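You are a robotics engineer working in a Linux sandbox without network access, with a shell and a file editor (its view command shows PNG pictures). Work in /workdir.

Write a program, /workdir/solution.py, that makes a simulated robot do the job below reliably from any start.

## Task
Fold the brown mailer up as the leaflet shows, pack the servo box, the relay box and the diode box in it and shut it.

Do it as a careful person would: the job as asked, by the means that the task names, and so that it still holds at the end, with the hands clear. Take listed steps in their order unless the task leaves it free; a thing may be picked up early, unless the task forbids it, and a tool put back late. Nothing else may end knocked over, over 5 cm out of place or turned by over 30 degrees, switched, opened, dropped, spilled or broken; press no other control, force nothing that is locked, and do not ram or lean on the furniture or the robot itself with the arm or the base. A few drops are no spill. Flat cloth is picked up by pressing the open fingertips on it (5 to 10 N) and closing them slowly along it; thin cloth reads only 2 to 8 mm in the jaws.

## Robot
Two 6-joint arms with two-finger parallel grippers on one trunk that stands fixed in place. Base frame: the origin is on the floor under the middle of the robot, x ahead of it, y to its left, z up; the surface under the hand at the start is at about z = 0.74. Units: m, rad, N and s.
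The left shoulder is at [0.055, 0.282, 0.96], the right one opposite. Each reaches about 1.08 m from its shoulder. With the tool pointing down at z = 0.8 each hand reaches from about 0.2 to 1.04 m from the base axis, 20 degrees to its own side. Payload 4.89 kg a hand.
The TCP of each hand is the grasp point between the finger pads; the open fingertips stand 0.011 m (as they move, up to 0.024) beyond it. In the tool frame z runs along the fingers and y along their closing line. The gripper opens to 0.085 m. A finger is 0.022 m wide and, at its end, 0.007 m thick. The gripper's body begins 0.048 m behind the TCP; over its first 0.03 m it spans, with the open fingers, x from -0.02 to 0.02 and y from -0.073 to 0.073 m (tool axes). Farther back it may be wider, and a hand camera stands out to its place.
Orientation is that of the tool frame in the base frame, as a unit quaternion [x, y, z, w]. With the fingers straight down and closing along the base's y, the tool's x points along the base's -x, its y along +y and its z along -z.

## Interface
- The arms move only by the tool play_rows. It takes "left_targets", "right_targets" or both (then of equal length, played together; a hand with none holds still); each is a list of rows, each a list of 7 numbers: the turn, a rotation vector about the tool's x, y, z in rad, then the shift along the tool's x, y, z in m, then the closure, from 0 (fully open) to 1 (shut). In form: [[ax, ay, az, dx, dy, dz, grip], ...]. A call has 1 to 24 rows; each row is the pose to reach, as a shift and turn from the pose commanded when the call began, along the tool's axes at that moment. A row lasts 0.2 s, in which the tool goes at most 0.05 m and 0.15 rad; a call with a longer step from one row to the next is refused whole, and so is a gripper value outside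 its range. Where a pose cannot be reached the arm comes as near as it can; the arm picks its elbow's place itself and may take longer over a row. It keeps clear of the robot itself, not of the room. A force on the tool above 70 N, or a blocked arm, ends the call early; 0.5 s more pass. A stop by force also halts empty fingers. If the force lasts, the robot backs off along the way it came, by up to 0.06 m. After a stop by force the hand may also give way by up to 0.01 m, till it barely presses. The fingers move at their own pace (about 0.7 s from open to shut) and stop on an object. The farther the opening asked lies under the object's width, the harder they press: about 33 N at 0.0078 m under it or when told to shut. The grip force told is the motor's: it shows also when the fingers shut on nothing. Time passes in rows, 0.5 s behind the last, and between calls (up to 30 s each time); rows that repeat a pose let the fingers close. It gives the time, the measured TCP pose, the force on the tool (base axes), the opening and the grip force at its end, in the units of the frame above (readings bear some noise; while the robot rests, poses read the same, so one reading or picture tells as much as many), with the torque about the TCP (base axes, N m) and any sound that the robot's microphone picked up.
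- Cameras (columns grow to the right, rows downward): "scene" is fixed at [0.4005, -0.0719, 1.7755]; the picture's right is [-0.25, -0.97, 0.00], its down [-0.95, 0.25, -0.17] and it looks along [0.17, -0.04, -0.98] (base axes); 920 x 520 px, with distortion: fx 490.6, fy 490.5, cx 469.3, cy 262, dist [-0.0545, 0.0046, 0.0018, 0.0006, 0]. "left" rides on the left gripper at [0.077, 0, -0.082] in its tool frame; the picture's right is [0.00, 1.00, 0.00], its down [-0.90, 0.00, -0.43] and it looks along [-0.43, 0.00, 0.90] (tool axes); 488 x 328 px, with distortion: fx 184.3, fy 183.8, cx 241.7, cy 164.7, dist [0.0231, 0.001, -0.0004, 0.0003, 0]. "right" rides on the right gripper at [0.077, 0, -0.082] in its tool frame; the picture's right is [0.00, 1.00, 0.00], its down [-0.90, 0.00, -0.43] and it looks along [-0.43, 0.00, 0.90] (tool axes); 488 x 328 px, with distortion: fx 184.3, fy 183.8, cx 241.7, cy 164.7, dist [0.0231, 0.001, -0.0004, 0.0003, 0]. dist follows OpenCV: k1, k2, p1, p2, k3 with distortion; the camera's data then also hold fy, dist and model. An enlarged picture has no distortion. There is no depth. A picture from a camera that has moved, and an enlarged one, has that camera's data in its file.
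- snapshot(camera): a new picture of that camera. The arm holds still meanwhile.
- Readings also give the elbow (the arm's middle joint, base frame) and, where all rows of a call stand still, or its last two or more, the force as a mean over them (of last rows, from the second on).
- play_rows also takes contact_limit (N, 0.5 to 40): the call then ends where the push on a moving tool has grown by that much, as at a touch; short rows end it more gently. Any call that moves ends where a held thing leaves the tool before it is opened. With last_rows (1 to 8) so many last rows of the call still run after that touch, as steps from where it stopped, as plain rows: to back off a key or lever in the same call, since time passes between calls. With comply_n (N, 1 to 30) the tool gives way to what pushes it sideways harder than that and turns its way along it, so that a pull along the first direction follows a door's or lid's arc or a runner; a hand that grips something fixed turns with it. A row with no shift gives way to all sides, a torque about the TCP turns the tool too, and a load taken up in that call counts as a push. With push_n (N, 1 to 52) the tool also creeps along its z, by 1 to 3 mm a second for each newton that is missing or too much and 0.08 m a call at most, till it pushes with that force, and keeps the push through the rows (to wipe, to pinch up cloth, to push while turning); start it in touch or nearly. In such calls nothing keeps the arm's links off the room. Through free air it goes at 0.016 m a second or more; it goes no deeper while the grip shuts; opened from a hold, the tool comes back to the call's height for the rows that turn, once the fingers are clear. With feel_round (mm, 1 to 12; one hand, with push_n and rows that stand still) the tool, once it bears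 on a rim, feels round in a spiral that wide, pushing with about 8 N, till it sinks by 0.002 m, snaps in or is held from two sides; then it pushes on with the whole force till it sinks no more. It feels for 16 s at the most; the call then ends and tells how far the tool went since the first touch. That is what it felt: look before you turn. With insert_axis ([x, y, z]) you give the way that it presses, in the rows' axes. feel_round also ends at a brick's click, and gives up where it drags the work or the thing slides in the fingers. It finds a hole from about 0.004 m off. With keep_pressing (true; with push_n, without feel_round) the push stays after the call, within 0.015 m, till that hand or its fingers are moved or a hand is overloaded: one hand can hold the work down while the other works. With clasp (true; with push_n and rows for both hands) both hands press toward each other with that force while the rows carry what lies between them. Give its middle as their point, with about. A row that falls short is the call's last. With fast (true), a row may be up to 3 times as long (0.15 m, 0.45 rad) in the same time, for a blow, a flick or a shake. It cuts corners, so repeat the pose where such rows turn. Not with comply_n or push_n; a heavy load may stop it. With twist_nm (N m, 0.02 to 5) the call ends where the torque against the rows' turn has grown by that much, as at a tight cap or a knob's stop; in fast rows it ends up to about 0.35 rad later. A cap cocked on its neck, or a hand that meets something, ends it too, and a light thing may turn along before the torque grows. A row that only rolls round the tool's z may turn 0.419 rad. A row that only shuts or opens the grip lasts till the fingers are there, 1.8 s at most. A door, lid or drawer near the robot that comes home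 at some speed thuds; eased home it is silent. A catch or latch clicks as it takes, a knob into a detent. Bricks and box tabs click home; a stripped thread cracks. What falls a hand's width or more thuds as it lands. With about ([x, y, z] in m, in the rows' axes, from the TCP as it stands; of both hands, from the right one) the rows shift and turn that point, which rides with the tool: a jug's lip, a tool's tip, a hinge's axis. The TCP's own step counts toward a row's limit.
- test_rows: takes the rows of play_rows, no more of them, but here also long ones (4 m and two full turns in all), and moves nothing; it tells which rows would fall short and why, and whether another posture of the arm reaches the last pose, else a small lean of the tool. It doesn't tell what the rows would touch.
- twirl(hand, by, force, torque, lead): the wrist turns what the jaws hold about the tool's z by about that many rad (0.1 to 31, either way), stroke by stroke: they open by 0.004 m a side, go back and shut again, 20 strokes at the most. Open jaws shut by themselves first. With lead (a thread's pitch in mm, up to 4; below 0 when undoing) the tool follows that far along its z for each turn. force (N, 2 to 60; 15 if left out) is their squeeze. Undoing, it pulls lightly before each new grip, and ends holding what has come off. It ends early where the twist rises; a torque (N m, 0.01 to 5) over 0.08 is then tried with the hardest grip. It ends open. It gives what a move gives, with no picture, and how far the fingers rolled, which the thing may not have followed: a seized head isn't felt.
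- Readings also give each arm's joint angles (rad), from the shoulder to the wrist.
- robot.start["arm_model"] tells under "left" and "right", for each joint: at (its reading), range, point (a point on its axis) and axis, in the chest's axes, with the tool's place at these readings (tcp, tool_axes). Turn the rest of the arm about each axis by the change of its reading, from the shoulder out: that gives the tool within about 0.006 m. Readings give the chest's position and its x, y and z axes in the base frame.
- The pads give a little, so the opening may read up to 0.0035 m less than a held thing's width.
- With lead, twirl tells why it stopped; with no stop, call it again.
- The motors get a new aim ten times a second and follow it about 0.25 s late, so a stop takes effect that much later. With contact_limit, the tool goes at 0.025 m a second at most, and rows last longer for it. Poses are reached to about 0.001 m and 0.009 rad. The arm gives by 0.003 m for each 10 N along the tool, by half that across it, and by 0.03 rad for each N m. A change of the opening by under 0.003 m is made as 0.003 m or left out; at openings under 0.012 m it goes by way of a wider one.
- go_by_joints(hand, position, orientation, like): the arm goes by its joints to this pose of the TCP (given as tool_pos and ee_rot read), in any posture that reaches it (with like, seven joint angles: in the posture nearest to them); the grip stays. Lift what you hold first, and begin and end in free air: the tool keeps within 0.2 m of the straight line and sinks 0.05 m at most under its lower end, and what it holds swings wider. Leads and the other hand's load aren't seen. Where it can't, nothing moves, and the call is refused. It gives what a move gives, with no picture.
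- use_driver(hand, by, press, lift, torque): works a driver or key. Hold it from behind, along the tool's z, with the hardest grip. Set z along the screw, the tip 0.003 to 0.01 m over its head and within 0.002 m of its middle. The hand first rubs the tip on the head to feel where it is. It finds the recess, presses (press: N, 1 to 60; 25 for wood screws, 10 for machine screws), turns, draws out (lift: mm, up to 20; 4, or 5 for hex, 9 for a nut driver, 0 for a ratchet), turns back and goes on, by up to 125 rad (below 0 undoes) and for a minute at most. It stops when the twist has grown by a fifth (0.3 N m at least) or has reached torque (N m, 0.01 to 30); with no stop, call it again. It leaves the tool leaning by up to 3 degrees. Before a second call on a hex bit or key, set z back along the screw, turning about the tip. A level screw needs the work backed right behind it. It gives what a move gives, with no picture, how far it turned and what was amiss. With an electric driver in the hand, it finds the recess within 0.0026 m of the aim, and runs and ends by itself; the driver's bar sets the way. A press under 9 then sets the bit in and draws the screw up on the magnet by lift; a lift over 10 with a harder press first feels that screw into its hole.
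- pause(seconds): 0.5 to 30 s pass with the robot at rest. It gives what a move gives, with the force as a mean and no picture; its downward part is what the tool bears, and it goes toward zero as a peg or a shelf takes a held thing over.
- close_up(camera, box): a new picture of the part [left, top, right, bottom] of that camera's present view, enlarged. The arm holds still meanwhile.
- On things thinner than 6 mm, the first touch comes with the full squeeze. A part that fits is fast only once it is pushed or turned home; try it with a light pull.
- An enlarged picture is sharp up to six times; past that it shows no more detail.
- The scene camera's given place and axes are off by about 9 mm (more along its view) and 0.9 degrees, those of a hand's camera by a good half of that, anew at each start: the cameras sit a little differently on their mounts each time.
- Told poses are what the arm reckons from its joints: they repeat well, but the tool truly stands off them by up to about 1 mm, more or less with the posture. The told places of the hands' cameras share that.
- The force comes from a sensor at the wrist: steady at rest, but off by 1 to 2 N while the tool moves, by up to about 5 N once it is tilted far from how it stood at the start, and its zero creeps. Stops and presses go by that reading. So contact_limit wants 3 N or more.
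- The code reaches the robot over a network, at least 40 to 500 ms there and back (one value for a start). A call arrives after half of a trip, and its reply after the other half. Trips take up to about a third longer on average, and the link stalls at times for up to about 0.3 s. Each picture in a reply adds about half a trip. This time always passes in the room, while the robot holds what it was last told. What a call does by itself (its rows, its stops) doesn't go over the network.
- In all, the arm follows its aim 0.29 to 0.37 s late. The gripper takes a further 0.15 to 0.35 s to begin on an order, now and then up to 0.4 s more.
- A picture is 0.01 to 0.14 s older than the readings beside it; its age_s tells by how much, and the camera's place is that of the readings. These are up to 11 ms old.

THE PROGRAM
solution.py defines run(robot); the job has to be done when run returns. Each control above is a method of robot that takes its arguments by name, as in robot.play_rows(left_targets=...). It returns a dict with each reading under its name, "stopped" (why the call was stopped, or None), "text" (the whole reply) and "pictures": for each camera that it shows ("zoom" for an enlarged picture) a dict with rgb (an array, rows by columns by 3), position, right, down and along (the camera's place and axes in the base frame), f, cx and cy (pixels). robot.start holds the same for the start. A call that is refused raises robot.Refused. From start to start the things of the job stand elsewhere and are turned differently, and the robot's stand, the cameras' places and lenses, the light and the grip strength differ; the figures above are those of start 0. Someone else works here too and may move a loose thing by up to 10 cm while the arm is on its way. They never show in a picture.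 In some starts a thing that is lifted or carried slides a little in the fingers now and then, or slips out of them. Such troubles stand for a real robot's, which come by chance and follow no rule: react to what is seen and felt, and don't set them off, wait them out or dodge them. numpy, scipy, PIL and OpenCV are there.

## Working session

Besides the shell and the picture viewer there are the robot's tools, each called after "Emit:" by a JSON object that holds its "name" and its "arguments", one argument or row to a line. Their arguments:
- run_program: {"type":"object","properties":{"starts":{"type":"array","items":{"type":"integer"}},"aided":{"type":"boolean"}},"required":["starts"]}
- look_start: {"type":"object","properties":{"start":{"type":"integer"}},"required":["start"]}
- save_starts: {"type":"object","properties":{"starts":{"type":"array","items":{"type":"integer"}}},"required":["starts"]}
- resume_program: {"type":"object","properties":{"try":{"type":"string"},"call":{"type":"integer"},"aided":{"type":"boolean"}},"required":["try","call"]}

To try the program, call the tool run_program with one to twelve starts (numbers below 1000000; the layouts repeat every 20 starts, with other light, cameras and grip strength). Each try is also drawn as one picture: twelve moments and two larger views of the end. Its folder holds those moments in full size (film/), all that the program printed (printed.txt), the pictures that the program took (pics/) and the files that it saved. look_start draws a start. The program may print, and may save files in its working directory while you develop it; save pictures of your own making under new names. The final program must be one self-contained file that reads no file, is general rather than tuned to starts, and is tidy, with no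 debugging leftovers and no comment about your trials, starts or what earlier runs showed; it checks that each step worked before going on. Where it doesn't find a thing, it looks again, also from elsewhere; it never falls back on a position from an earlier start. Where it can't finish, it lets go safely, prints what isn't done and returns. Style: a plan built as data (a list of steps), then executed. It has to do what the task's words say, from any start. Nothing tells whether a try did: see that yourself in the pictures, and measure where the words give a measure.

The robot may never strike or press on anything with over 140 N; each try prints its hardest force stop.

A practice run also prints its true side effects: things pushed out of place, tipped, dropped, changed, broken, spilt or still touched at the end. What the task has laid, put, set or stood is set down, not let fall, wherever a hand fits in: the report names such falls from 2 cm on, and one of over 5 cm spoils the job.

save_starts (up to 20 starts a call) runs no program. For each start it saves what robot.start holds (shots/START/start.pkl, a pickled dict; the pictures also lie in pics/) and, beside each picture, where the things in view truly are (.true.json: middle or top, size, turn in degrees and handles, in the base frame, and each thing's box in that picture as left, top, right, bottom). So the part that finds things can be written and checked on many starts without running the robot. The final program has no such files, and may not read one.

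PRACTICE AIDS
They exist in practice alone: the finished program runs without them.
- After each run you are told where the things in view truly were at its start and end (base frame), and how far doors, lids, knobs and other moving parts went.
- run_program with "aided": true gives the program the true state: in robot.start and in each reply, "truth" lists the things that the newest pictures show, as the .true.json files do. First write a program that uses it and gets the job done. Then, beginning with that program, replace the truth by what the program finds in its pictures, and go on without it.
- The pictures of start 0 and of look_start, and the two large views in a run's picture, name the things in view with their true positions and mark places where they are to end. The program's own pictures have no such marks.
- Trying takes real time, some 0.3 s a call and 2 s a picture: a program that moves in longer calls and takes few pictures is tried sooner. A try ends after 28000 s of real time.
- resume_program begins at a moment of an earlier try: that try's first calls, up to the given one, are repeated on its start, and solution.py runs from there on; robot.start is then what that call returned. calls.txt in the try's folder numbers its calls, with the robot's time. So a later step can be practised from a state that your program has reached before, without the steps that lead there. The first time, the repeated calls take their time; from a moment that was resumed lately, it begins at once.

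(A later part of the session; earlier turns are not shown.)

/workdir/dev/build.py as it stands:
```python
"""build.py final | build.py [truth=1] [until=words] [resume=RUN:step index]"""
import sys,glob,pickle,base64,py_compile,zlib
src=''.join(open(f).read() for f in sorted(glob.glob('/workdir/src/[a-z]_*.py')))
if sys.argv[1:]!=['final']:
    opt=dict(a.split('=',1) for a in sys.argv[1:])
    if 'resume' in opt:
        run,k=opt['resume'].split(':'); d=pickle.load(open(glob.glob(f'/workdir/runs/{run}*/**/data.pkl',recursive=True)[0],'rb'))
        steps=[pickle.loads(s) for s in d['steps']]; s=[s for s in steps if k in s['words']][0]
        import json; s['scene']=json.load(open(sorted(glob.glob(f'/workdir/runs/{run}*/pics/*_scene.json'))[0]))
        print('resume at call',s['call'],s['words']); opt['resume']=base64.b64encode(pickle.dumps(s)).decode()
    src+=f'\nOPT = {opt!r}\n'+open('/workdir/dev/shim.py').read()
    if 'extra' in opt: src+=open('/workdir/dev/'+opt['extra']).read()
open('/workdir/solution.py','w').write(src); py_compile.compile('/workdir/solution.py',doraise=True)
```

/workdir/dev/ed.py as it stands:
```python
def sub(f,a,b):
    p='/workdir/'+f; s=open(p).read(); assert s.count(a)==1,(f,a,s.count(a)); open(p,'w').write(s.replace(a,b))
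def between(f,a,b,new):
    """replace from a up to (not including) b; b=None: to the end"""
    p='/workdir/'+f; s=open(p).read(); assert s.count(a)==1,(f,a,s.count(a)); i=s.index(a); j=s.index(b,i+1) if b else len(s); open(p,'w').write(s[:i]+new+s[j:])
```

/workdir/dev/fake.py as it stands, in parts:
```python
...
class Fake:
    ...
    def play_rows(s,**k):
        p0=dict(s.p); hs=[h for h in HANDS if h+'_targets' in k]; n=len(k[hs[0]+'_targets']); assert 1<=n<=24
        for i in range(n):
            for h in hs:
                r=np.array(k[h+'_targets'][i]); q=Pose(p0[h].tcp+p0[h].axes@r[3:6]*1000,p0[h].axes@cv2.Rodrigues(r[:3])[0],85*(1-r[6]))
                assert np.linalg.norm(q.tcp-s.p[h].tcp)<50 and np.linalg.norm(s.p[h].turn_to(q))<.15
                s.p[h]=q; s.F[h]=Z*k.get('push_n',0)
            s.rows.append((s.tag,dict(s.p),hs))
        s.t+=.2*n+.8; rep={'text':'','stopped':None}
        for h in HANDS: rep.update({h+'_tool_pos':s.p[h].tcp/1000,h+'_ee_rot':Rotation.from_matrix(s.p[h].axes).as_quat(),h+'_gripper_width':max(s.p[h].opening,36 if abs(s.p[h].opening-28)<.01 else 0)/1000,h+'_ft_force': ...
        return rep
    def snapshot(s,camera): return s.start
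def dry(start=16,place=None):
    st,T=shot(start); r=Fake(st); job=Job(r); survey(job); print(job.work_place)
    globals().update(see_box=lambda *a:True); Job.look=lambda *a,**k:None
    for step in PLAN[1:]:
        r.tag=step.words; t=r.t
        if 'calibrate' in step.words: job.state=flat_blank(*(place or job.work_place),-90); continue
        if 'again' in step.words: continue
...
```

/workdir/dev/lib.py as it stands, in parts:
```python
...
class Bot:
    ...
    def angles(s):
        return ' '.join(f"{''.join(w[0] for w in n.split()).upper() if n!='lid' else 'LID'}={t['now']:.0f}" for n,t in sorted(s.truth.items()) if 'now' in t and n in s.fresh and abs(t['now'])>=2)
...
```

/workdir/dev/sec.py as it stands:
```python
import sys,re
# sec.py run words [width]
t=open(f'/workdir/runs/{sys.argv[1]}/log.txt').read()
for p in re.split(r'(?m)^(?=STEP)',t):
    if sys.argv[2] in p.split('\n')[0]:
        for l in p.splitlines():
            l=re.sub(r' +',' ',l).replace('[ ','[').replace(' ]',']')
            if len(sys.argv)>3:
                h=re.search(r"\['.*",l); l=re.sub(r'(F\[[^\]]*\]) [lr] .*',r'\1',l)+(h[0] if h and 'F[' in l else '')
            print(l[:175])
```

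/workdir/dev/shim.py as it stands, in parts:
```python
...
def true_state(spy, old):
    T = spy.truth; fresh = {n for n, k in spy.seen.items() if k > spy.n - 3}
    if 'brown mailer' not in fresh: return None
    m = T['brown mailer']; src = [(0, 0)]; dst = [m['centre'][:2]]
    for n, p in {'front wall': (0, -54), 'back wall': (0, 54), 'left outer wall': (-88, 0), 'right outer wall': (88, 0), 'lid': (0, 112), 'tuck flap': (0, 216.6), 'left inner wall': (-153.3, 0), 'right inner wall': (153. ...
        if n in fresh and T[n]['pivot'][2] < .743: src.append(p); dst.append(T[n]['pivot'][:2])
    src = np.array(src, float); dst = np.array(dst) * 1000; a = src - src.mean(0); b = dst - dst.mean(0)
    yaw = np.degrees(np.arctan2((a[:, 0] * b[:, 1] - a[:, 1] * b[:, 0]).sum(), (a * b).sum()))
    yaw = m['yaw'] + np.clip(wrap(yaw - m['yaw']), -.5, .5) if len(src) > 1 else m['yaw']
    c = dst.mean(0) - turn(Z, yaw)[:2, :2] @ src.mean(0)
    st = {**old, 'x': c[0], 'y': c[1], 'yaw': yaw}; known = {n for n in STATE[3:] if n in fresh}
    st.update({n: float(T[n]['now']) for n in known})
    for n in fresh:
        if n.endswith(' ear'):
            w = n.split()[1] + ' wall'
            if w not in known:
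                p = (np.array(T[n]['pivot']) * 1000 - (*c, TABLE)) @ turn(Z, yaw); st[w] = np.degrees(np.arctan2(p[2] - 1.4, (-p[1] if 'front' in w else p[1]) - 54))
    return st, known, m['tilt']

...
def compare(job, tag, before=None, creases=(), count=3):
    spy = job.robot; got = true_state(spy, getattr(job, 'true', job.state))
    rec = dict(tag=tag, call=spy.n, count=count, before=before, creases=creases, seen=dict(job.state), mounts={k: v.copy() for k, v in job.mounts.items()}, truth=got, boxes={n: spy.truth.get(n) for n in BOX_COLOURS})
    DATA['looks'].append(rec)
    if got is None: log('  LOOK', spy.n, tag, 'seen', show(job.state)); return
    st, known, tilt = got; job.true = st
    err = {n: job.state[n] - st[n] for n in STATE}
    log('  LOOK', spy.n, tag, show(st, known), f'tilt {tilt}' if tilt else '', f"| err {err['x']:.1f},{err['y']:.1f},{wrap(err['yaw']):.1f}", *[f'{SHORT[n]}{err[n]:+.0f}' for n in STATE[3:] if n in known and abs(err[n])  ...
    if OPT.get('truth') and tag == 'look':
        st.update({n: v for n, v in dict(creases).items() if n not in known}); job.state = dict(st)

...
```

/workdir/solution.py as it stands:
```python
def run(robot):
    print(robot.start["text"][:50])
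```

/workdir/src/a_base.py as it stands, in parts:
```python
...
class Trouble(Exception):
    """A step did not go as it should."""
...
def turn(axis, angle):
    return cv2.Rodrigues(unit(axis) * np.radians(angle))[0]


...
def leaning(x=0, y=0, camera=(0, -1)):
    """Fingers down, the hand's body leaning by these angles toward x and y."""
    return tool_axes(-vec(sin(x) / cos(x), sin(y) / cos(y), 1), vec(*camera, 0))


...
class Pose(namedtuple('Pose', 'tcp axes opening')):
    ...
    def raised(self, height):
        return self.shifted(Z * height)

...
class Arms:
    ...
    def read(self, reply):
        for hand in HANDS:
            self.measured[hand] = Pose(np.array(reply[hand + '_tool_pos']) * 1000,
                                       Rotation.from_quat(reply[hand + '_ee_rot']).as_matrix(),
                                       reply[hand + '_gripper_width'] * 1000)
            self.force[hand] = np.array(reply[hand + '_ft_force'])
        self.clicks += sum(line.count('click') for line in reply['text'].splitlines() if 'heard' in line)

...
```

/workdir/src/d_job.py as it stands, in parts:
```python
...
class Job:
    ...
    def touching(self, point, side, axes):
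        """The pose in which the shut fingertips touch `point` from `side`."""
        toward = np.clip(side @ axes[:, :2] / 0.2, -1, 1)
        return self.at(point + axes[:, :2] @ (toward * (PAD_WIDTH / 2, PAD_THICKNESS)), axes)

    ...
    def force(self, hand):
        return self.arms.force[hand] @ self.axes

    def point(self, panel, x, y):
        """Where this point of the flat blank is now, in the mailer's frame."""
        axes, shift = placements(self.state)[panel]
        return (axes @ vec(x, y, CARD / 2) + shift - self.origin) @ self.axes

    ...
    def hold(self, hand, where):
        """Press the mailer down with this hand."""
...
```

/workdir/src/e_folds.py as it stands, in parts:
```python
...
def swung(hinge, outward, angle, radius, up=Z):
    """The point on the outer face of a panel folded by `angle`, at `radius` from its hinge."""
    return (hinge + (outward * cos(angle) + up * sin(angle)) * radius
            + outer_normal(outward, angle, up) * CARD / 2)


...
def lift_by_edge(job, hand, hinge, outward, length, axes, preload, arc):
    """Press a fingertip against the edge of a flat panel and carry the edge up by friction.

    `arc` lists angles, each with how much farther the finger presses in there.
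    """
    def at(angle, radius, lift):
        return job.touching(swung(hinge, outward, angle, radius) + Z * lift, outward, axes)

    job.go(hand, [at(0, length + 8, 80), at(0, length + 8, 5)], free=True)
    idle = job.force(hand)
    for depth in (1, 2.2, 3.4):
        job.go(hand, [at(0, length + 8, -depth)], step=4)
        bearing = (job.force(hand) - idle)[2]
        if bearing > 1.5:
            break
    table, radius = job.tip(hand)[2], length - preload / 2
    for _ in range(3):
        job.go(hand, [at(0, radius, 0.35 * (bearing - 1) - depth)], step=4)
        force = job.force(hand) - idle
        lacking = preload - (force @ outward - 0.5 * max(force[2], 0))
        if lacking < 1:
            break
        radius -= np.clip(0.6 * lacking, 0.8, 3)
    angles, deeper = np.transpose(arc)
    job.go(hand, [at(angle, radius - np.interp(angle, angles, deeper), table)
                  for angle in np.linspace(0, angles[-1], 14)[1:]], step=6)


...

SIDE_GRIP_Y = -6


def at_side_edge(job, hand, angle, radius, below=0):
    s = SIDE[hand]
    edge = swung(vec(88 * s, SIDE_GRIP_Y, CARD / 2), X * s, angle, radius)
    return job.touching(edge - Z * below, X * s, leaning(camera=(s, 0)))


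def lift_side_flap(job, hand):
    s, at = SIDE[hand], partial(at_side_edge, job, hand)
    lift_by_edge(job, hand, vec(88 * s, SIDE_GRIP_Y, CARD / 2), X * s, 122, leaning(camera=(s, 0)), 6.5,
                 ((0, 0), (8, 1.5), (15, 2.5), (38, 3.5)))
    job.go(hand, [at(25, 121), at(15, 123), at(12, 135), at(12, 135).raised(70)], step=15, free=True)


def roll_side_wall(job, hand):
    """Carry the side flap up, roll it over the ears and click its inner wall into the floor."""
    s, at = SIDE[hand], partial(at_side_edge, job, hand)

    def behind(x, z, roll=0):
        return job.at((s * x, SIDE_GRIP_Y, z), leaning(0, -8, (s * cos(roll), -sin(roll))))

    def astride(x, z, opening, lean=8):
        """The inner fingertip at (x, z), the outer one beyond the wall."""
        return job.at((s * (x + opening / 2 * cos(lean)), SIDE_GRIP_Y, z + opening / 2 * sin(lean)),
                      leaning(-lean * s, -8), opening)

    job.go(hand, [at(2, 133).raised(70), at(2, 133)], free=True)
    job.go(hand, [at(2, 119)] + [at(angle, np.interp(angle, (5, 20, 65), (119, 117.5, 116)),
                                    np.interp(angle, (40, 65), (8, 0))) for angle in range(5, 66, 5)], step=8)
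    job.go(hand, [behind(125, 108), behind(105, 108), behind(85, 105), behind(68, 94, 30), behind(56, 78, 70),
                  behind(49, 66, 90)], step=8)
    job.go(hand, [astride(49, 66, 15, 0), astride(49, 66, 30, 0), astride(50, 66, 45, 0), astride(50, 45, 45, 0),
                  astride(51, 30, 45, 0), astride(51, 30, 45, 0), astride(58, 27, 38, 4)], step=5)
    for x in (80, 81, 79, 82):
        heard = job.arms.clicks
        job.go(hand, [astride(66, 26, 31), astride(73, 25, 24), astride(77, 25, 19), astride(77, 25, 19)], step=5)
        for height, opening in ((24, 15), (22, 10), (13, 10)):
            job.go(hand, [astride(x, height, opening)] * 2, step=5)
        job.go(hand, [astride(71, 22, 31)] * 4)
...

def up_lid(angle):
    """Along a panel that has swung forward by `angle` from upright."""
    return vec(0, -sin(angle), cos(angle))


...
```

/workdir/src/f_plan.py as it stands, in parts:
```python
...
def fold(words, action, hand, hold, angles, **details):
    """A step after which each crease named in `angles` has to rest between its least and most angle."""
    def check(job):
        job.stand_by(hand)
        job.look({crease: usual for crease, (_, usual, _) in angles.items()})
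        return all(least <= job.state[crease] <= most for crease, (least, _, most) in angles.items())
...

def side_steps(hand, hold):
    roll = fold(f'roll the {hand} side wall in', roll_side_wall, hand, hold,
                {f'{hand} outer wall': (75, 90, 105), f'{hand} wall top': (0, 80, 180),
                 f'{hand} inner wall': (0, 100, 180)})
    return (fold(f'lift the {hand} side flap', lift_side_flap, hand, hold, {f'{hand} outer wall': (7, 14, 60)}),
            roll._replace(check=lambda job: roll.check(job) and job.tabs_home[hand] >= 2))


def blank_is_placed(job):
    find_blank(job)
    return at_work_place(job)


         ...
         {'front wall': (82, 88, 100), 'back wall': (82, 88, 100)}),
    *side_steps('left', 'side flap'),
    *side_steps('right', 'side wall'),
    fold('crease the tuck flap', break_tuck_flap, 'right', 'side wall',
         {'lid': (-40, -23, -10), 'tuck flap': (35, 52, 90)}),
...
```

```bash
cd /workdir && cat > dev/x1.py <<'E'

def trial(job, hand, lean, preload, slow, press):
    s = SIDE[hand]; hinge = vec(88 * s, SIDE_GRIP_Y, CARD / 2); outward = X * s; axes = leaning(-lean * s, 0, (s, 0)); length = 122
    def at(angle, radius, lift): return job.touching(swung(hinge, outward, angle, radius) + Z * lift, outward, axes)
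    job.go(hand, [at(0, length + 6, 15), at(0, length + 6, 4)], free=True)
    idle = job.force(hand)
    for depth in (0.8, 1.8, 2.8):
        job.go(hand, [at(0, length + 6, -depth)], step=4)
        bearing = (job.force(hand) - idle)[2]
        if bearing > 1.5: break
    table = job.tip(hand)[2] - 11 * sin(lean); radius = length - preload / 2
    job.go(hand, [at(0, radius, 0.35 * (bearing - press) - depth)], step=4)
    f0 = job.force(hand) - idle; z0 = job.tip(hand)[2]
    path = [at(a, radius - a / 8, table) for a in ((0.3, 0.8, 1.4, 2.2, 3.2, 4.5, 6, 8) if slow else (2.9, 5.8, 8))]
    job.go(hand, path, step=8)
    f1 = job.force(hand) - idle
    print(lean, preload, slow, press, f'P {f0 @ outward:.1f} Fz {f0[2]:.1f} z {z0:.1f} -> {f1 @ outward:.1f}')
    job.go(hand, [at(3, radius, 0), at(2, length + 6, 0)], step=8)

def exp(job):
    job.go('left', [at_side_edge(job, 'left', 5, 135).raised(60)], free=True)
    for rep in range(2):
        for lean, preload, slow in product((0, 3, 6), (4, 7), (0, 1)):
            trial(job, 'left', lean, preload, slow, 1 + 2 * rep)
PLAN = [st._replace(action=exp, check=None) if st.words == 'lift the left side flap' else st for st in PLAN]
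E
python3 dev/build.py truth=1 "resume=041_start4:lift the left" "until=roll the left side wall in" extra=x1.py
```

```text
resume at call 212 lift the left side flap
```

Emit:
{"name": "resume_program", "arguments": {
  "try": "041_start4",
  "call": 212
}}

```text
start 4: the program ran to its end; ended at 526 s after 129 calls; force stops 0; side effects: mailer right roll is still touched; mailer right inner is still touched; picture: runs/045_start4/film.png
truly, at the start (base frame, m): brown mailer middle [0.562, -0.049, 0.741], turned 23.0 degrees; servo box middle [0.677, 0.185, 0.75], turned -2.0 degrees; brown mailer inside top [0.56, -0.046, 0.743], turned 23.0 degrees; relay box middle [0.778, -0.175, 0.75], turned -82.0 degrees; diode box middle [0.825, -0.001, 0.75], turned 13.0 degrees; brown mailer left front ear middle [0.494, -0.167, 0.741], turned to -0.0 degrees (shut 90.0, open 0.0); brown mailer front wall middle [0.594, -0.125, 0.741], turned to 0.0 degrees (shut 90.0, open 0.0); brown mailer left outer wall middle [0.454, -0.095, 0.741], turned to -0.0 degrees (shut 90.0, open 0.0); brown mailer right front ear middle [0.694, -0.082, 0.741], turned to -0.0 degrees (shut 90.0, open 0.0); brown mailer left wall top middle [0.424, -0.107, 0.741], turned to 0.0 degrees (shut 90.0, open 0.0); brown mailer left inner wall middle [0.395, -0.12, 0.741], turned to 0.0 degrees (shut 90.0, open 0.0); brown mailer right lid wing middle [0.588, 0.141, 0.741], turned to 0.0 degrees (shut 90.0, open 0.0); brown mailer right outer wall middle [0.67, -0.004, 0.741], turned to -0.0 degrees (shut 90.0, open 0.0); brown mailer left back ear middle [0.43, -0.016, 0.741], turned to 0.0 degrees (shut 90.0, open 0.0); brown mailer right back ear middle [0.63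, 0.068, 0.741], turned to 0.0 degrees (shut 90.0, open 0.0); brown mailer back wall middle [0.53, 0.027, 0.741], turned to -0.0 degrees (shut 90.0, open 0.0)
truly, at the end (base frame, m): brown mailer middle [0.509, 0.0, 0.742], turned -90.0 degrees; servo box middle [0.465, -0.48, 0.75], turned -90.0 degrees; brown mailer inside top [0.513, 0.0, 0.743], turned -90.0 degrees; relay box middle [0.519, -0.383, 0.75], turned -90.0 degrees; diode box middle [0.409, -0.384, 0.75], turned 90.0 degrees; brown mailer right wall top middle [0.509, -0.15, 0.741], turned to -0.8 degrees (shut 90.0, open 0.0); brown mailer right inner wall middle [0.509, -0.182, 0.741], turned to 0.9 degrees (shut 90.0, open 0.0); brown mailer right outer wall middle [0.509, -0.118, 0.742], turned to -0.0 degrees (shut 90.0, open 0.0); brown mailer left inner wall middle [0.509, 0.182, 0.744], turned to 1.0 degrees (shut 90.0, open 0.0); brown mailer right front ear middle [0.479, -0.087, 0.769], turned to 85.7 degrees (shut 90.0, open 0.0); brown mailer right back ear middle [0.539, -0.086, 0.769], turned to 86.5 degrees (shut 90.0, open 0.0); brown mailer left wall top middle [0.509, 0.15, 0.742], turned to 0.9 degrees (shut 90.0, open 0.0); brown mailer left outer wall middle [0.509, 0.117, 0.742], turned to 0.7 degrees (shut 90.0, open 0.0); brown mailer right lid wing middle [0.56, -0.098, 0.853], turned to 0.1 degrees (shut 90.0, open 0.0); brown mailer left front ear middle [0.479, 0.087, 0.769], turned to 85.4 degrees (shut 90.0, open 0.0); brown mailer left back ear middle [0.539, 0.087, 0.769], turned to 85.4 degrees (shut 90.0, open 0.0)
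truly, parts that move: brown mailer left front ear turns from 90 (shut) to 0 (open) degrees: -0 at the start, -0 to 85.6 on the way, 85.4 at the end; brown mailer front wall turns from 90 (shut) to 0 (open) degrees: 0 at the start, 0 to 90.9 on the way, 90.9 at the end; brown mailer left outer wall turns from 90 (shut) to 0 (open) degrees: -0 at the start, -0 to 5.1 on the way, 0.7 at the end; brown mailer right front ear turns from 90 (shut) to 0 (open) degrees: -0 at the start, -0 to 85.9 on the way, 85.7 at the end; brown mailer left wall top turns from 90 (shut) to 0 (open) degrees: 0 at the start, -0.9 to 7.6 on the way, 0.9 at the end; brown mailer left inner wall turns from 90 (shut) to 0 (open) degrees: 0 at the start, 0 to 7.3 on the way, 1 at the end; brown mailer right lid wing turns from 90 (shut) to 0 (open) degrees: 0 at the start, 0 to 0.1 on the way, 0.1 at the end; brown mailer right outer wall turns from 90 (shut) to 0 (open) degrees: -0 at the start, -0 to 0.6 on the way, -0 at the end
0 4 0 1 P 2.8 Fz 3.3 z -0.4 -> 4.8
0 4 1 1 P 1.9 Fz 2.1 z -0.5 -> 4.3
0 7 0 1 P 7.7 Fz 0.3 z -0.2 -> 7.4
0 7 1 1 P 7.8 Fz 0.8 z -0.3 -> 7.4
3 4 0 1 P 4.2 Fz 2.9 z 0.1 -> 4.9
3 4 1 1 P 4.4 Fz 3.0 z 0.3 -> 4.6
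3 7 0 1 P 8.4 Fz 2.4 z 0.4 -> 7.3
3 7 1 1 P 6.9 Fz 1.6 z 0.2 -> 6.1
6 4 0 1 P 3.8 Fz 3.2 z 0.8 -> 5.0
6 4 1 1 P 3.9 Fz 0.1 z 0.8 -> 3.7
6 7 0 1 P 7.3 Fz 2.8 z 0.9 -> 7.8
6 7 1 1 P 7.8 Fz 4.0 z 0.8 -> 6.3
0 4 0 3 P 3.0 Fz 3.9 z -0.3 -> 2.7
0 4 1 3 P 2.6 Fz 2.6 z -0.3 -> 3.4
0 7 0 3 P 5.0 Fz 4.0 z -0.3 -> 6.3
0 7 1 3 P 4.5 Fz 2.0 z -0.3 -> 4.2
3 4 0 3 P 3.0 Fz 2.6 z 0.4 -> 3.4
3 4 1 3 P 4.0 Fz 2.9 z 0.4 -> 4.8
3 7 0 3 P 5.4 Fz 4.4 z 0.3 -> 4.6
3 7 1 3 P 8.1 Fz 2.2 z 0.3 -> 6.1
6 4 0 3 P 3.5 Fz 2.7 z 0.8 -> 4.8
6 4 1 3 P 4.2 Fz 2.3 z 0.8 -> 2.5
6 7 0 3 P 7.6 Fz 3.9 z 0.9 -> 7.3
6 7 1 3 P 6.0 Fz 5.2 z 0.9 -> 5.3
 t 526
(510.1,1.1,-90.8) FW=91 BW=91 LFE=86 LBE=82 RFE=86 RBE=87
```

```bash
cd /workdir && python3 - <<'E'
exec(open('dev/ed.py').read())
sub('dev/x1.py',"    job.go(hand, [at(3, radius, 0), at(2, length + 6, 0)], step=8)\n","""    job.go(hand, [at(3, radius, 0), at(2, length + 6, 0), at(0, length + 6, 25)], step=8)
    job.go(hand, [job.at((200 * s, -6, z), leaning(camera=(s, 0))) for z in (25, 6)], step=15)
    job.go(hand, [job.at((200 * s, -6, z), leaning(camera=(s, 0))) for z in (-1, -1, 15)], step=4)
    if lean == 0 and slow == 0:
        job.robot.snapshot(camera=hand); T = job.robot.truth
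        print({n[5:]: T[n]['now'] for n in T if n.startswith(hand) and 'ear' not in n and 'wing' not in n})
""")
sub('dev/x1.py',"product((0, 3, 6), (4, 7), (0, 1))","product((0, 3, 6), (7, 4), (0, 1))")
E
python3 dev/build.py truth=1 "resume=041_start4:lift the left" "until=roll the left side wall in" extra=x1.py
```

```text
resume at call 212 lift the left side flap
```

Emit:
{"name": "resume_program", "arguments": {
  "try": "041_start4",
  "call": 212,
  "aided": true
}}

```text
start 4: the program ran to its end; ended at 637 s after 184 calls; force stops 0; side effects: mailer right roll is still touched; mailer right inner is still touched; picture: runs/046_start4/film.png
truly, at the start (base frame, m): brown mailer middle [0.562, -0.049, 0.741], turned 23.0 degrees; servo box middle [0.677, 0.185, 0.75], turned -2.0 degrees; brown mailer inside top [0.56, -0.046, 0.743], turned 23.0 degrees; relay box middle [0.778, -0.175, 0.75], turned -82.0 degrees; diode box middle [0.825, -0.001, 0.75], turned 13.0 degrees; brown mailer left front ear middle [0.494, -0.167, 0.741], turned to -0.0 degrees (shut 90.0, open 0.0); brown mailer front wall middle [0.594, -0.125, 0.741], turned to 0.0 degrees (shut 90.0, open 0.0); brown mailer left outer wall middle [0.454, -0.095, 0.741], turned to -0.0 degrees (shut 90.0, open 0.0); brown mailer right front ear middle [0.694, -0.082, 0.741], turned to -0.0 degrees (shut 90.0, open 0.0); brown mailer left wall top middle [0.424, -0.107, 0.741], turned to 0.0 degrees (shut 90.0, open 0.0); brown mailer left inner wall middle [0.395, -0.12, 0.741], turned to 0.0 degrees (shut 90.0, open 0.0); brown mailer right lid wing middle [0.588, 0.141, 0.741], turned to 0.0 degrees (shut 90.0, open 0.0); brown mailer right outer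 wall middle [0.67, -0.004, 0.741], turned to -0.0 degrees (shut 90.0, open 0.0); brown mailer left back ear middle [0.43, -0.016, 0.741], turned to 0.0 degrees (shut 90.0, open 0.0); brown mailer right back ear middle [0.63, 0.068, 0.741], turned to 0.0 degrees (shut 90.0, open 0.0); brown mailer back wall middle [0.53, 0.027, 0.741], turned to -0.0 degrees (shut 90.0, open 0.0)
truly, at the end (base frame, m): brown mailer middle [0.509, 0.0, 0.742], turned -90.0 degrees; servo box middle [0.465, -0.48, 0.75], turned -90.0 degrees; brown mailer inside top [0.513, 0.0, 0.743], turned -90.0 degrees; relay box middle [0.519, -0.383, 0.75], turned -90.0 degrees; brown mailer right wall top middle [0.509, -0.15, 0.741], turned to -0.8 degrees (shut 90.0, open 0.0); brown mailer right inner wall middle [0.509, -0.182, 0.741], turned to 0.9 degrees (shut 90.0, open 0.0); brown mailer right outer wall middle [0.509, -0.117, 0.741], turned to -0.0 degrees (shut 90.0, open 0.0); brown mailer left inner wall middle [0.508, 0.182, 0.742], turned to 0.1 degrees (shut 90.0, open 0.0); brown mailer left wall top middle [0.508, 0.15, 0.742], turned to -0.1 degrees (shut 90.0, open 0.0); brown mailer right front ear middle [0.479, -0.087, 0.769], turned to 85.6 degrees (shut 90.0, open 0.0); brown mailer right back ear middle [0.539, -0.086, 0.769], turned to 86.4 degrees (shut 90.0, open 0.0); brown mailer left outer wall middle [0.508, 0.118, 0.742], turned to 0.0 degrees (shut 90.0, open 0.0); brown mailer left front ear middle [0.478, 0.087, 0.769], turned to 85.3 degrees (shut 90.0, open 0.0); brown mailer left back ear middle [0.538, 0.087, 0.769], turned to 85.3 degrees (shut 90.0, open 0.0); brown mailer right lid wing middle [0.561, -0.098, 0.853], turned to 0.1 degrees (shut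 90.0, open 0.0); brown mailer left lid wing middle [0.56, 0.098, 0.853], turned to 0.4 degrees (shut 90.0, open 0.0)
truly, parts that move: brown mailer left front ear turns from 90 (shut) to 0 (open) degrees: -0 at the start, -0 to 85.6 on the way, 85.3 at the end; brown mailer front wall turns from 90 (shut) to 0 (open) degrees: 0 at the start, 0 to 90.9 on the way, 90.7 at the end; brown mailer left outer wall turns from 90 (shut) to 0 (open) degrees: -0 at the start, -0 to 4.9 on the way, 0 at the end; brown mailer right front ear turns from 90 (shut) to 0 (open) degrees: -0 at the start, -0 to 85.9 on the way, 85.6 at the end; brown mailer left wall top turns from 90 (shut) to 0 (open) degrees: 0 at the start, -0.9 to 6.9 on the way, -0.1 at the end; brown mailer left inner wall turns from 90 (shut) to 0 (open) degrees: 0 at the start, 0 to 6.7 on the way, 0.1 at the end; brown mailer right lid wing turns from 90 (shut) to 0 (open) degrees: 0 at the start, 0 to 0.1 on the way, 0.1 at the end; brown mailer right outer wall turns from 90 (shut) to 0 (open) degrees: -0 at the start, -0 to -0 on the way, -0 at the end
0 7 0 1 P 6.0 Fz 4.2 z -0.3 -> 6.7
{'inner wall': 0.1, 'wall top': -0.0, 'outer wall': -0.0}
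0 7 1 1 P 7.3 Fz 1.0 z -0.4 -> 7.4
0 4 0 1 P 2.9 Fz 1.2 z -0.3 -> 4.8
{'inner wall': 0.0, 'wall top': -0.0, 'outer wall': -0.0}
0 4 1 1 P 3.8 Fz 2.6 z -0.2 -> 6.2
3 7 0 1 P 6.5 Fz 3.8 z 0.1 -> 8.0
3 7 1 1 P 6.4 Fz 2.8 z 0.5 -> 7.2
3 4 0 1 P 5.4 Fz 2.8 z 0.4 -> 5.0
3 4 1 1 P 3.4 Fz 4.7 z 0.3 -> 5.5
6 7 0 1 P 7.3 Fz 2.8 z 0.9 -> 8.1
6 7 1 1 P 6.9 Fz 3.4 z 0.7 -> 8.0
6 4 0 1 P 3.6 Fz 2.3 z 0.8 -> 5.2
6 4 1 1 P 3.3 Fz 1.0 z 0.9 -> 4.4
0 7 0 3 P 4.6 Fz 5.7 z -0.4 -> 4.2
{'inner wall': 0.1, 'wall top': -0.1, 'outer wall': -0.0}
0 7 1 3 P 7.1 Fz 2.7 z -0.4 -> 8.4
0 4 0 3 P 1.8 Fz 2.6 z -0.5 -> 3.9
{'inner wall': 0.0, 'wall top': -0.0, 'outer wall': 0.0}
0 4 1 3 P 2.2 Fz 2.9 z -0.4 -> 4.0
3 7 0 3 P 7.2 Fz 2.6 z 0.2 -> 6.0
3 7 1 3 P 7.1 Fz 3.2 z 0.3 -> 7.9
3 4 0 3 P 3.2 Fz 4.4 z 0.3 -> 3.5
3 4 1 3 P 2.8 Fz 4.3 z 0.3 -> 1.8
6 7 0 3 P 7.4 Fz 2.3 z 0.8 -> 7.3
6 7 1 3 P 6.5 Fz 4.0 z 0.8 -> 6.6
6 4 0 3 P 3.3 Fz 4.1 z 0.9 -> 4.4
6 4 1 3 P 4.8 Fz 3.2 z 0.7 -> 5.4
 t 637
(510.1,1.1,-90.8) FW=91 BW=91 LFE=86 LBE=82 RFE=86 RBE=87
```

```bash
cd /workdir && python3 - <<'E'
exec(open('dev/ed.py').read())
sub('src/e_folds.py','''    `arc` lists angles, each with how much farther the finger presses in there.
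''','''    `arc` lists angles, each with how much farther the finger presses in there. Returns the table's height as felt.
''')
sub('src/e_folds.py','''                  for angle in np.linspace(0, angles[-1], 14)[1:]], step=6)
''','''                  for angle in np.linspace(0, angles[-1], 14)[1:]], step=7)
    return table
''')
between('src/e_folds.py','SIDE_GRIP_Y = -6','def up_lid(angle):','''SIDE_GRIP_Y = -6


def raise_side_flap(job, hand):
    """Carry the side flap up by its edge and roll it over the ears.

    The very corner of a fingertip soon slips off the edge, so a first small lift makes room for a lower hold.
    """
    s = SIDE[hand]
    outward, hinge, upright = X * s, vec(88 * s, SIDE_GRIP_Y, CARD / 2), leaning(camera=(s, 0))

    def at(angle, radius, below=0):
        return job.touching(swung(hinge, outward, angle, radius) - Z * below, outward, upright)

    def sweep(angles):
        return [at(angle, np.interp(angle, (5, 20, 65), (119, 117.5, 116)), np.interp(angle, (40, 65), (5, 0)))
                for angle in angles]

    def behind(x, z, roll=0):
        return job.at((s * x, SIDE_GRIP_Y, z), leaning(0, -8, (s * cos(roll), -sin(roll))))

    if job.point(f'{hand} inner wall', 209 * s, 0)[2] < 25:
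        table = lift_by_edge(job, hand, hinge, outward, 122, upright, 5.5, ((0, 0), (8, 1), (20, 1)))
        job.go(hand, [at(14, 120), at(9, 123), at(7, 130), at(0, 130, -table - 0.5)], step=8)
        idle = job.force(hand)
        job.go(hand, [at(0, 119, -table - 0.5), *sweep(range(5, 26, 5))], step=6)
        if (job.force(hand) - idle) @ outward < 1:
            raise Trouble('the side flap slipped off the finger')
    else:
        job.go(hand, [at(5, 135).raised(120), at(5, 135), *sweep((5, 15, 25))], step=25)
    job.go(hand, sweep(range(30, 66, 5)), step=8)
    job.go(hand, [behind(125, 108), behind(105, 108), behind(85, 105), behind(68, 94, 30), behind(56, 78, 70),
                  behind(49, 66, 90)], step=8)


def roll_side_wall(job, hand):
    """Roll the side flap in, and squeeze and press it until both its tabs click into the floor."""
    s = SIDE[hand]

    def astride(x, z, opening, lean=8):
        """The inner fingertip at (x, z), the outer one beyond the wall."""
        return job.at((s * (x + opening / 2 * cos(lean)), SIDE_GRIP_Y, z + opening / 2 * sin(lean)),
                      leaning(-lean * s, -8), opening)

    if job.point(f'{hand} inner wall', 209 * s, 0) @ X * s > 88:
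        raise_side_flap(job, hand)
        job.go(hand, [astride(49, 66, 15, 0), astride(49, 66, 30, 0), astride(50, 66, 45, 0)], step=5)
    else:
        job.go(hand, [astride(50, 120, 45, 0), astride(50, 66, 45, 0)], free=True)
    job.go(hand, [astride(50, 45, 45, 0), astride(51, 30, 45, 0), astride(51, 30, 45, 0), astride(58, 27, 38, 4)],
           step=5)
    for x in (80, 81, 79, 82):
        heard = job.arms.clicks
        job.go(hand, [astride(66, 26, 31), astride(73, 25, 24), astride(77, 25, 19), astride(77, 25, 19)], step=5)
        for height, opening in ((24, 15), (22, 10), (13, 10)):
            job.go(hand, [astride(x, height, opening)] * 2, step=5)
        job.go(hand, [astride(71, 22, 31)] * 4)
        job.tabs_home[hand] += job.arms.clicks - heard
        if job.tabs_home[hand] >= 2:
            break
    job.go(hand, [astride(71, 100, 31, 0)], free=True)


''')
between('src/f_plan.py','def side_steps(hand, hold):','def blank_is_placed','''def side_wall(hand, hold):
    """Only the clicks tell a latched side wall from one that rests beside its slots."""
    step = fold(f'roll the {hand} side wall in', roll_side_wall, hand, hold,
                {f'{hand} outer wall': (75, 90, 105), f'{hand} wall top': (0, 80, 180),
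                 f'{hand} inner wall': (0, 100, 180)})
    return step._replace(check=lambda job: step.check(job) and job.tabs_home[hand] >= 2, tries=6)


''')
sub('src/f_plan.py',"    *side_steps('left', 'side flap'),\n    *side_steps('right', 'side wall'),\n","    side_wall('left', 'side flap'),\n    side_wall('right', 'side wall'),\n")
# dev truth: hidden outer wall follows from the wall top's pivot
sub('dev/shim.py',"    return st, known, m['tilt']","""    for h in HANDS:
        n = h + ' wall top'
        if n in fresh and h + ' outer wall' not in known:
            p = (np.array(T[n]['pivot']) * 1000 - (*c, TABLE)) @ turn(Z, yaw); st[h + ' outer wall'] = np.degrees(np.arctan2(p[2] - 1.4, abs(p[0]) - 88)); known.add(h + ' outer wall')
        n = h + ' inner wall'
        if n in fresh and T[n]['pivot'][2] < .76:
            for k in (' outer wall', ' wall top'):
                if h + k not in known: st[h + k] = 0.; known.add(h + k)
    return st, known, m['tilt']""")
sub('dev/shim.py',"        st.update({n: v for n, v in dict(creases).items() if n not in known}); job.state = dict(st)","        st.update({n: v for n, v in dict(creases).items() if n not in known and (n.split()[-1] not in ('wall', 'top') or n.split()[0] not in HANDS or job.tabs_home[n.split()[0]])}); job.state = dict(st)")
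E
python3 dev/sec.py 041_start0 "move the mailer" | cut -c1-170; python3 dev/sec.py 041_start5 "servo box aside" s;  grep -h "calibrated\|blank" runs/041_*/log.txt | cut -c1-100; grep -h BOX runs/041_*/log.txt | grep -c True;  grep BOX runs/041_*/log.txt | grep False | cut -c1-130
```

```text
STEP 7 call 63 t 91 move the mailer to the work place
 TRY 1
 64 95 l* [152. 77.2 8.3] w0.0 F[-0.1 0.1 0.4] r* [-151.3 80.1 9.6] w0.0 F[-0.3 0.4 0.3] 
 65 96 l* [151.7 77.8 -0.3] w0.0 F[-0.4 0.5 3.] r* [-150.6 77.6 -0.1] w0.0 F[-0.3 1.3 3.6] 
 66 98 l* [139.9 78.1 5.2] w0.0 F[6.6 -0.8 -0.3] r* [-140.1 77.3 4.1] w0.0 F[-6. -0.3 0.1] 
 67 104 l* [70.5 -130. 6.7] w0.0 F[2.9 -6.5 0.8] r* [-26.4 132.2 4.2] w0.0 F[-3.1 6.7 0.7] 
 68 105 l* [73.6 -138. 3.9] w0.0 F[-0.1 0.2 -0.6] r* [-29.9 140.5 3.2] w0.0 F[-0.2 -0.8 -0.5] 
 69 106 l* [73.6 -137.7 81.] w0.0 F[-0.5 0.2 -0.3] r* [-29.8 140.7 80.] w0.0 F[0.2 0.3 -0.6] 
 70 110 l* [205.7 235.2 298.6] w84.7 F[-0.3 -0.1 -0.2] r* [-310.8 -68.6 297.3] w84.7 F[0.3 0.5 0.] 
 LOOK 73 blank (496.1,-54.5,-10.0) | err -0.8,0.0,-0.0
 TRY 2
 74 115 l* [-152.5 79.2 7.6] w0.0 F[0.1 -0.3 0.3] r* [152. 77.5 8.3] w0.0 F[0. 0.3 0.1] 
 75 116 l* [-151.7 78.2 -0.2] w0.0 F[-1. 0.7 3.5] r* [152.1 77.3 -0.4] w0.0 F[-1.3 -1.3 3.8] 
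 76 118 l* [-146.8 78. -0.3] w0.0 F[0.4 -0. 1.7] r* [147.8 77.5 -0.1] w0.0 F[-0.9 -0.1 1.] 
 STOP 76 stopped in row 3 (left hand): the force on the tool passed its limit at 70 N (the readings are from after the stop); the commanded pose is now the measured one
 77 119 l* [-146.7 78. -0.2] w9.6 F[0.8 -0.2 1.1] r [148. 77.5 -0.1] w0.0 F[-0.4 -0.2 0.4] 
 78 120 l* [-147.3 77.9 130.1] w10.0 F[0.2 -0.3 -0.2] r [147.9 77.6 0.] w0.0 F[-0.6 -0.2 0.1] 
 79 122 r* [148. 77.6 0.] w10.0 F[-0.3 -0.1 1.4] l [-147.4 77.9 130.1] w10.0 F[0. -0.1 -0.1] 
 80 123 r* [147.8 77.4 130.] w10.0 F[-0.2 -0.1 -0.4] l [-147.5 77.8 130.1] w10.0 F[-0.1 -0.2 -0.4] 
 81 127 l* [-154.6 331.4 299.1] w85.1 F[-0. 0.1 0.] r* [-51.2 -257. 299.8] w85.1 F[0.3 -0.2 -0.3] 
 LOOK 84 blank (496.1,-54.5,-10.0) | err -0.6,-0.0,-0.1
 TRY 3
 85 131 l* [-151.4 78.5 7.9] w0.0 F[0.1 -0.2 0.4] r* [150. 77.2 7.1] w0.0 F[-0.6 -0.3 0.] 
 86 133 l* [-150.9 78.4 -0.2] w0.0 F[-0.5 0.3 2.9] r* [151.3 78.8 -0.3] w0.0 F[-1.3 -0.5 2.6] 
 87 135 l* [-139.7 78.6 4.4] w0.0 F[-5.8 -0.1 -0.3] r* [139.9 77.8 5.1] w0.0 F[5.9 -0.2 0.] 
 88 140 l* [-2.6 197.9 5.5] w0.0 F[-1.3 4.5 0.3] r* [46.2 -77.7 3.7] w0.0 F[1.4 -4.9 0.3] 
 89 142 l* [-3.2 207. 3.8] w0.0 F[0.2 -0.6 -0.2] r* [48.6 -86.7 2.5] w0.0 F[-0.2 0.4 0.1] 
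 90 143 l* [-4.8 206.9 80.2] w0.0 F[0.1 0.1 -0.9] r* [48. -87.3 79.2] w0.0 F[0.3 -0.1 0.] 
 91 145 l* [-155.7 332.1 299.5] w84.7 F[-0.3 -0.2 -0.7] r* [-49.8 -257.8 300.2] w85.1 F[0.3 0.1 -0.5] 
 LOOK 94 blank (449.0,0.7,-90.0) | err -0.5,-0.2,-0.1
STEP 5 call 51 t 56 set the servo box aside
 TRY 1
 52 61 r* [-240.7 152.8 131.7] w85.3 F[0.5 -0.2 0.1]
 BOX 53 servo box True [532.3 241. -16.5] (36, 62, 21) 0.96 err [1.3 -2. 0.5] tilt 0
 54 63 r* [-240.5 159.1 60.6] w85.3 F[0.2 0.4 0.7]
 BOX 55 servo box True [531.7 241. 163.5] (36, 62, 21) 0.96 err [0.7 -2. 0.5] tilt 0
 56 64 r* [-240.5 158.1 33.] w60.0 F[0.1 1.1 0.4]
 57 66 r* [-240.3 158.3 12.3] w60.0 F[0.8 0.3 1.2]
 58 68 r* [-240.3 158.3 8.3] w35.5 F[0.8 0.3 1.2]
 59 73 r* [289.8 -118.2 39.9] w29.3 F[-0.2 0.3 -1.]
 60 74 r* [291.8 -118.9 39.7] w27.5 F[-0.2 0.2 -0.5]
 STOP 60 stopped in row 1 (right hand): the held thing left the tool;
 61 75 l* [-552. 99.4 299.3] w85.3 F[-0.5 -0.3 0.5]
 62 76 l* [-552.1 99.5 318.8] w85.3 F[-0.9 -0.4 -0.3]
 63 77 r* [292. -119. 40.7] w37.5 F[-0.2 0.2 -0.3]
 64 78 r* [291.9 -119.3 129.1] w37.5 F[-0.2 0.2 -0.3]
 65 79 l* [-552.1 99.5 299.] w85.3 F[-0.7 -0.5 0.3]
 66 80 r* [292.1 -118.8 131.6] w85.3 F[0.3 0.1 0.4]
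 BOX 67 servo box True [431.3 -343.5 115.] (36, 62, 21) 0.91 err [-0.7 -1.5 0.] tilt 2
 TRY 2
 68 82 r* [285. -115.7 130.4] w85.3 F[0.5 -0.2 0.4]
 BOX 69 servo box True [431.8 -343.8 114.5] (36, 62, 21) 0.91 err [-0.2 -1.8 -0.5] tilt 2
 70 83 r* [286.8 -116.1 61.4] w85.3 F[0.6 0.1 0.7]
 BOX 71 servo box True [431.7 -343.8 114.5] (36, 62, 21) 0.94 err [-0.3 -1.8 -0.5] tilt 2
 72 85 r* [286. -115.3 33.] w60.5 F[0.7 -0.3 0.1]
 73 86 r* [285.9 -115.7 12.] w60.5 F[0.4 0.5 0.2]
 74 88 r* [285.9 -115.7 7.6] w35.5 F[0.3 0.5 0.1]
 75 92 r* [530.3 -244.4 18.] w35.5 F[0.2 0.4 -0.4]
 76 94 r* [530.1 -244.5 6.8] w35.5 F[1.2 0.5 1.4]
 STOP 76 stopped in row 1 (right hand): the force on the tool changed
 77 95 r* [530.1 -244.5 7.8] w43.5 F[1.2 0.4 0.9]
 78 96 r* [530.2 -244.4 67.8] w43.5 F[0.7 0.8 0.]
 79 98 r* [529.9 -244.6 130.9] w85.3 F[0. -0.2 -0.5]
 BOX 80 servo box True [383.3 -616.8 90.] (36, 62, 21) 0.94 err [-1.7 -1.8 0.] tilt 0
  LOOK 4 blank (499.7,3.0,59.6)   | err -1.5,1.1,-0.0
  LOOK 14 calibrated (499.7,3.0,59.6)   | err -0.5,-0.7,-0.0
  LOOK 18 blank (499.7,3.0,59.6)   | err -0.3,0.0,0.0
  LOOK 63 blank (499.8,3.0,59.6)   | err -0.5,-0.0,0.0
  LOOK 73 blank (496.1,-54.5,-10.0)   | err -0.8,0.0,-0.0
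  LOOK 84 blank (496.1,-54.5,-10.0)   | err -0.6,-0.0,-0.1
  LOOK 94 blank (449.0,0.7,-90.0)   | err -0.5,-0.2,-0.1
  LOOK 104 calibrated (449.0,0.7,-90.0)   | err -0.8,-0.6,0.0
  LOOK 4 blank (661.1,-79.2,44.6)   | err -7.1,-10.9,-0.5
  LOOK 14 calibrated (661.1,-79.2,44.6)   | err -0.6,-1.0,-0.1
  LOOK 18 blank (661.1,-79.2,44.6)   | err -1.0,-0.6,-0.0
  LOOK 65 blank (661.1,-79.2,44.6)   | err -0.9,-0.7,-0.0
  LOOK 75 blank (546.2,-54.2,-10.1)   | err -1.0,-0.1,0.0
  LOOK 85 blank (500.0,0.0,-90.0)   | err -0.5,-0.4,0.0
  LOOK 95 calibrated (500.0,0.0,-90.0)   | err 0.0,-0.6,0.0
  LOOK 4 blank (791.0,48.8,114.7)   | err 0.6,-2.8,-0.4
  LOOK 14 calibrated (790.8,48.9,114.8)   | err -0.1,-0.7,-0.1
  LOOK 18 blank (791.0,48.8,114.7)   | err -0.0,-0.8,-0.0
  LOOK 63 blank (791.0,48.8,114.7)   | err 0.2,-1.0,-0.1
  LOOK 74 blank (544.7,55.0,-169.8)   | err 1.3,-1.8,-0.1
  LOOK 84 blank (497.7,-0.7,-89.8)   | err 0.6,-1.1,-0.0
  LOOK 94 calibrated (497.7,-0.7,-89.8)   | err 0.5,0.1,-0.1
  LOOK 4 blank (562.1,-49.3,22.9)   | err 5.0,5.8,-0.4
  LOOK 14 calibrated (562.1,-49.3,22.9)   | err 0.1,0.5,0.2
  LOOK 18 blank (562.1,-49.3,22.9)   | err 0.2,1.3,0.1
  LOOK 63 blank (562.1,-49.3,22.9)   | err 0.2,1.2,0.1
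  LOOK 73 blank (543.9,-55.2,-10.3)   | err 0.9,1.1,0.2
  LOOK 83 blank (498.7,1.1,-90.6)   | err 0.2,1.0,0.2
  LOOK 93 calibrated (498.7,1.1,-90.6)   | err -0.2,0.4,0.3
  LOOK 4 blank (454.3,-36.2,-72.3)   | err -2.6,-5.9,0.5
  LOOK 14 calibrated (454.3,-36.2,-72.3)   | err -0.4,-0.3,0.1
  LOOK 18 blank (454.3,-36.2,-72.3)   | err -0.1,0.2,0.1
  LOOK 84 blank (454.3,-36.2,-72.3)   | err 0.3,-0.0,0.1
  LOOK 94 blank (449.1,0.0,-90.4)   | err -0.1,0.3,0.2
  LOOK 104 calibrated (449.1,-0.0,-90.4)   | err -0.2,-0.2,0.1
76
runs/041_start0/log.txt:  BOX 388 relay box False [ 446.9 -386.1   90. ] (36, 62, 21) 0.95 err [-2.1 -1.1  0. ] tilt 0
runs/041_start0/log.txt:  BOX 409 diode box False [ 446.9 -496.6   90.5] (36, 62, 21) 0.93 err [-2.1 -0.6  0.5] tilt 0
runs/041_start12/log.txt:  BOX 308 relay box False [ 518.9 -385.6   90. ] (36, 62, 21) 0.95 err [-3.1 -1.6  0. ] tilt 0
runs/041_start4/log.txt:  BOX 435 relay box False [ 517.5 -384.3   90.5] (36, 62, 21) 0.95 err [-1.5 -1.3  0.5] tilt 0
runs/041_start5/log.txt:  BOX 21 relay box False [ 557.3 -259.3   98. ] (36, 62, 21) 0.91 err [-2.7 -2.3 -1. ] tilt 0
runs/041_start5/log.txt:  BOX 410 relay box False [ 399.3 -392.5   90. ] (36, 62, 21) 0.95 err [-1.7 -1.5  1. ] tilt 0
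```

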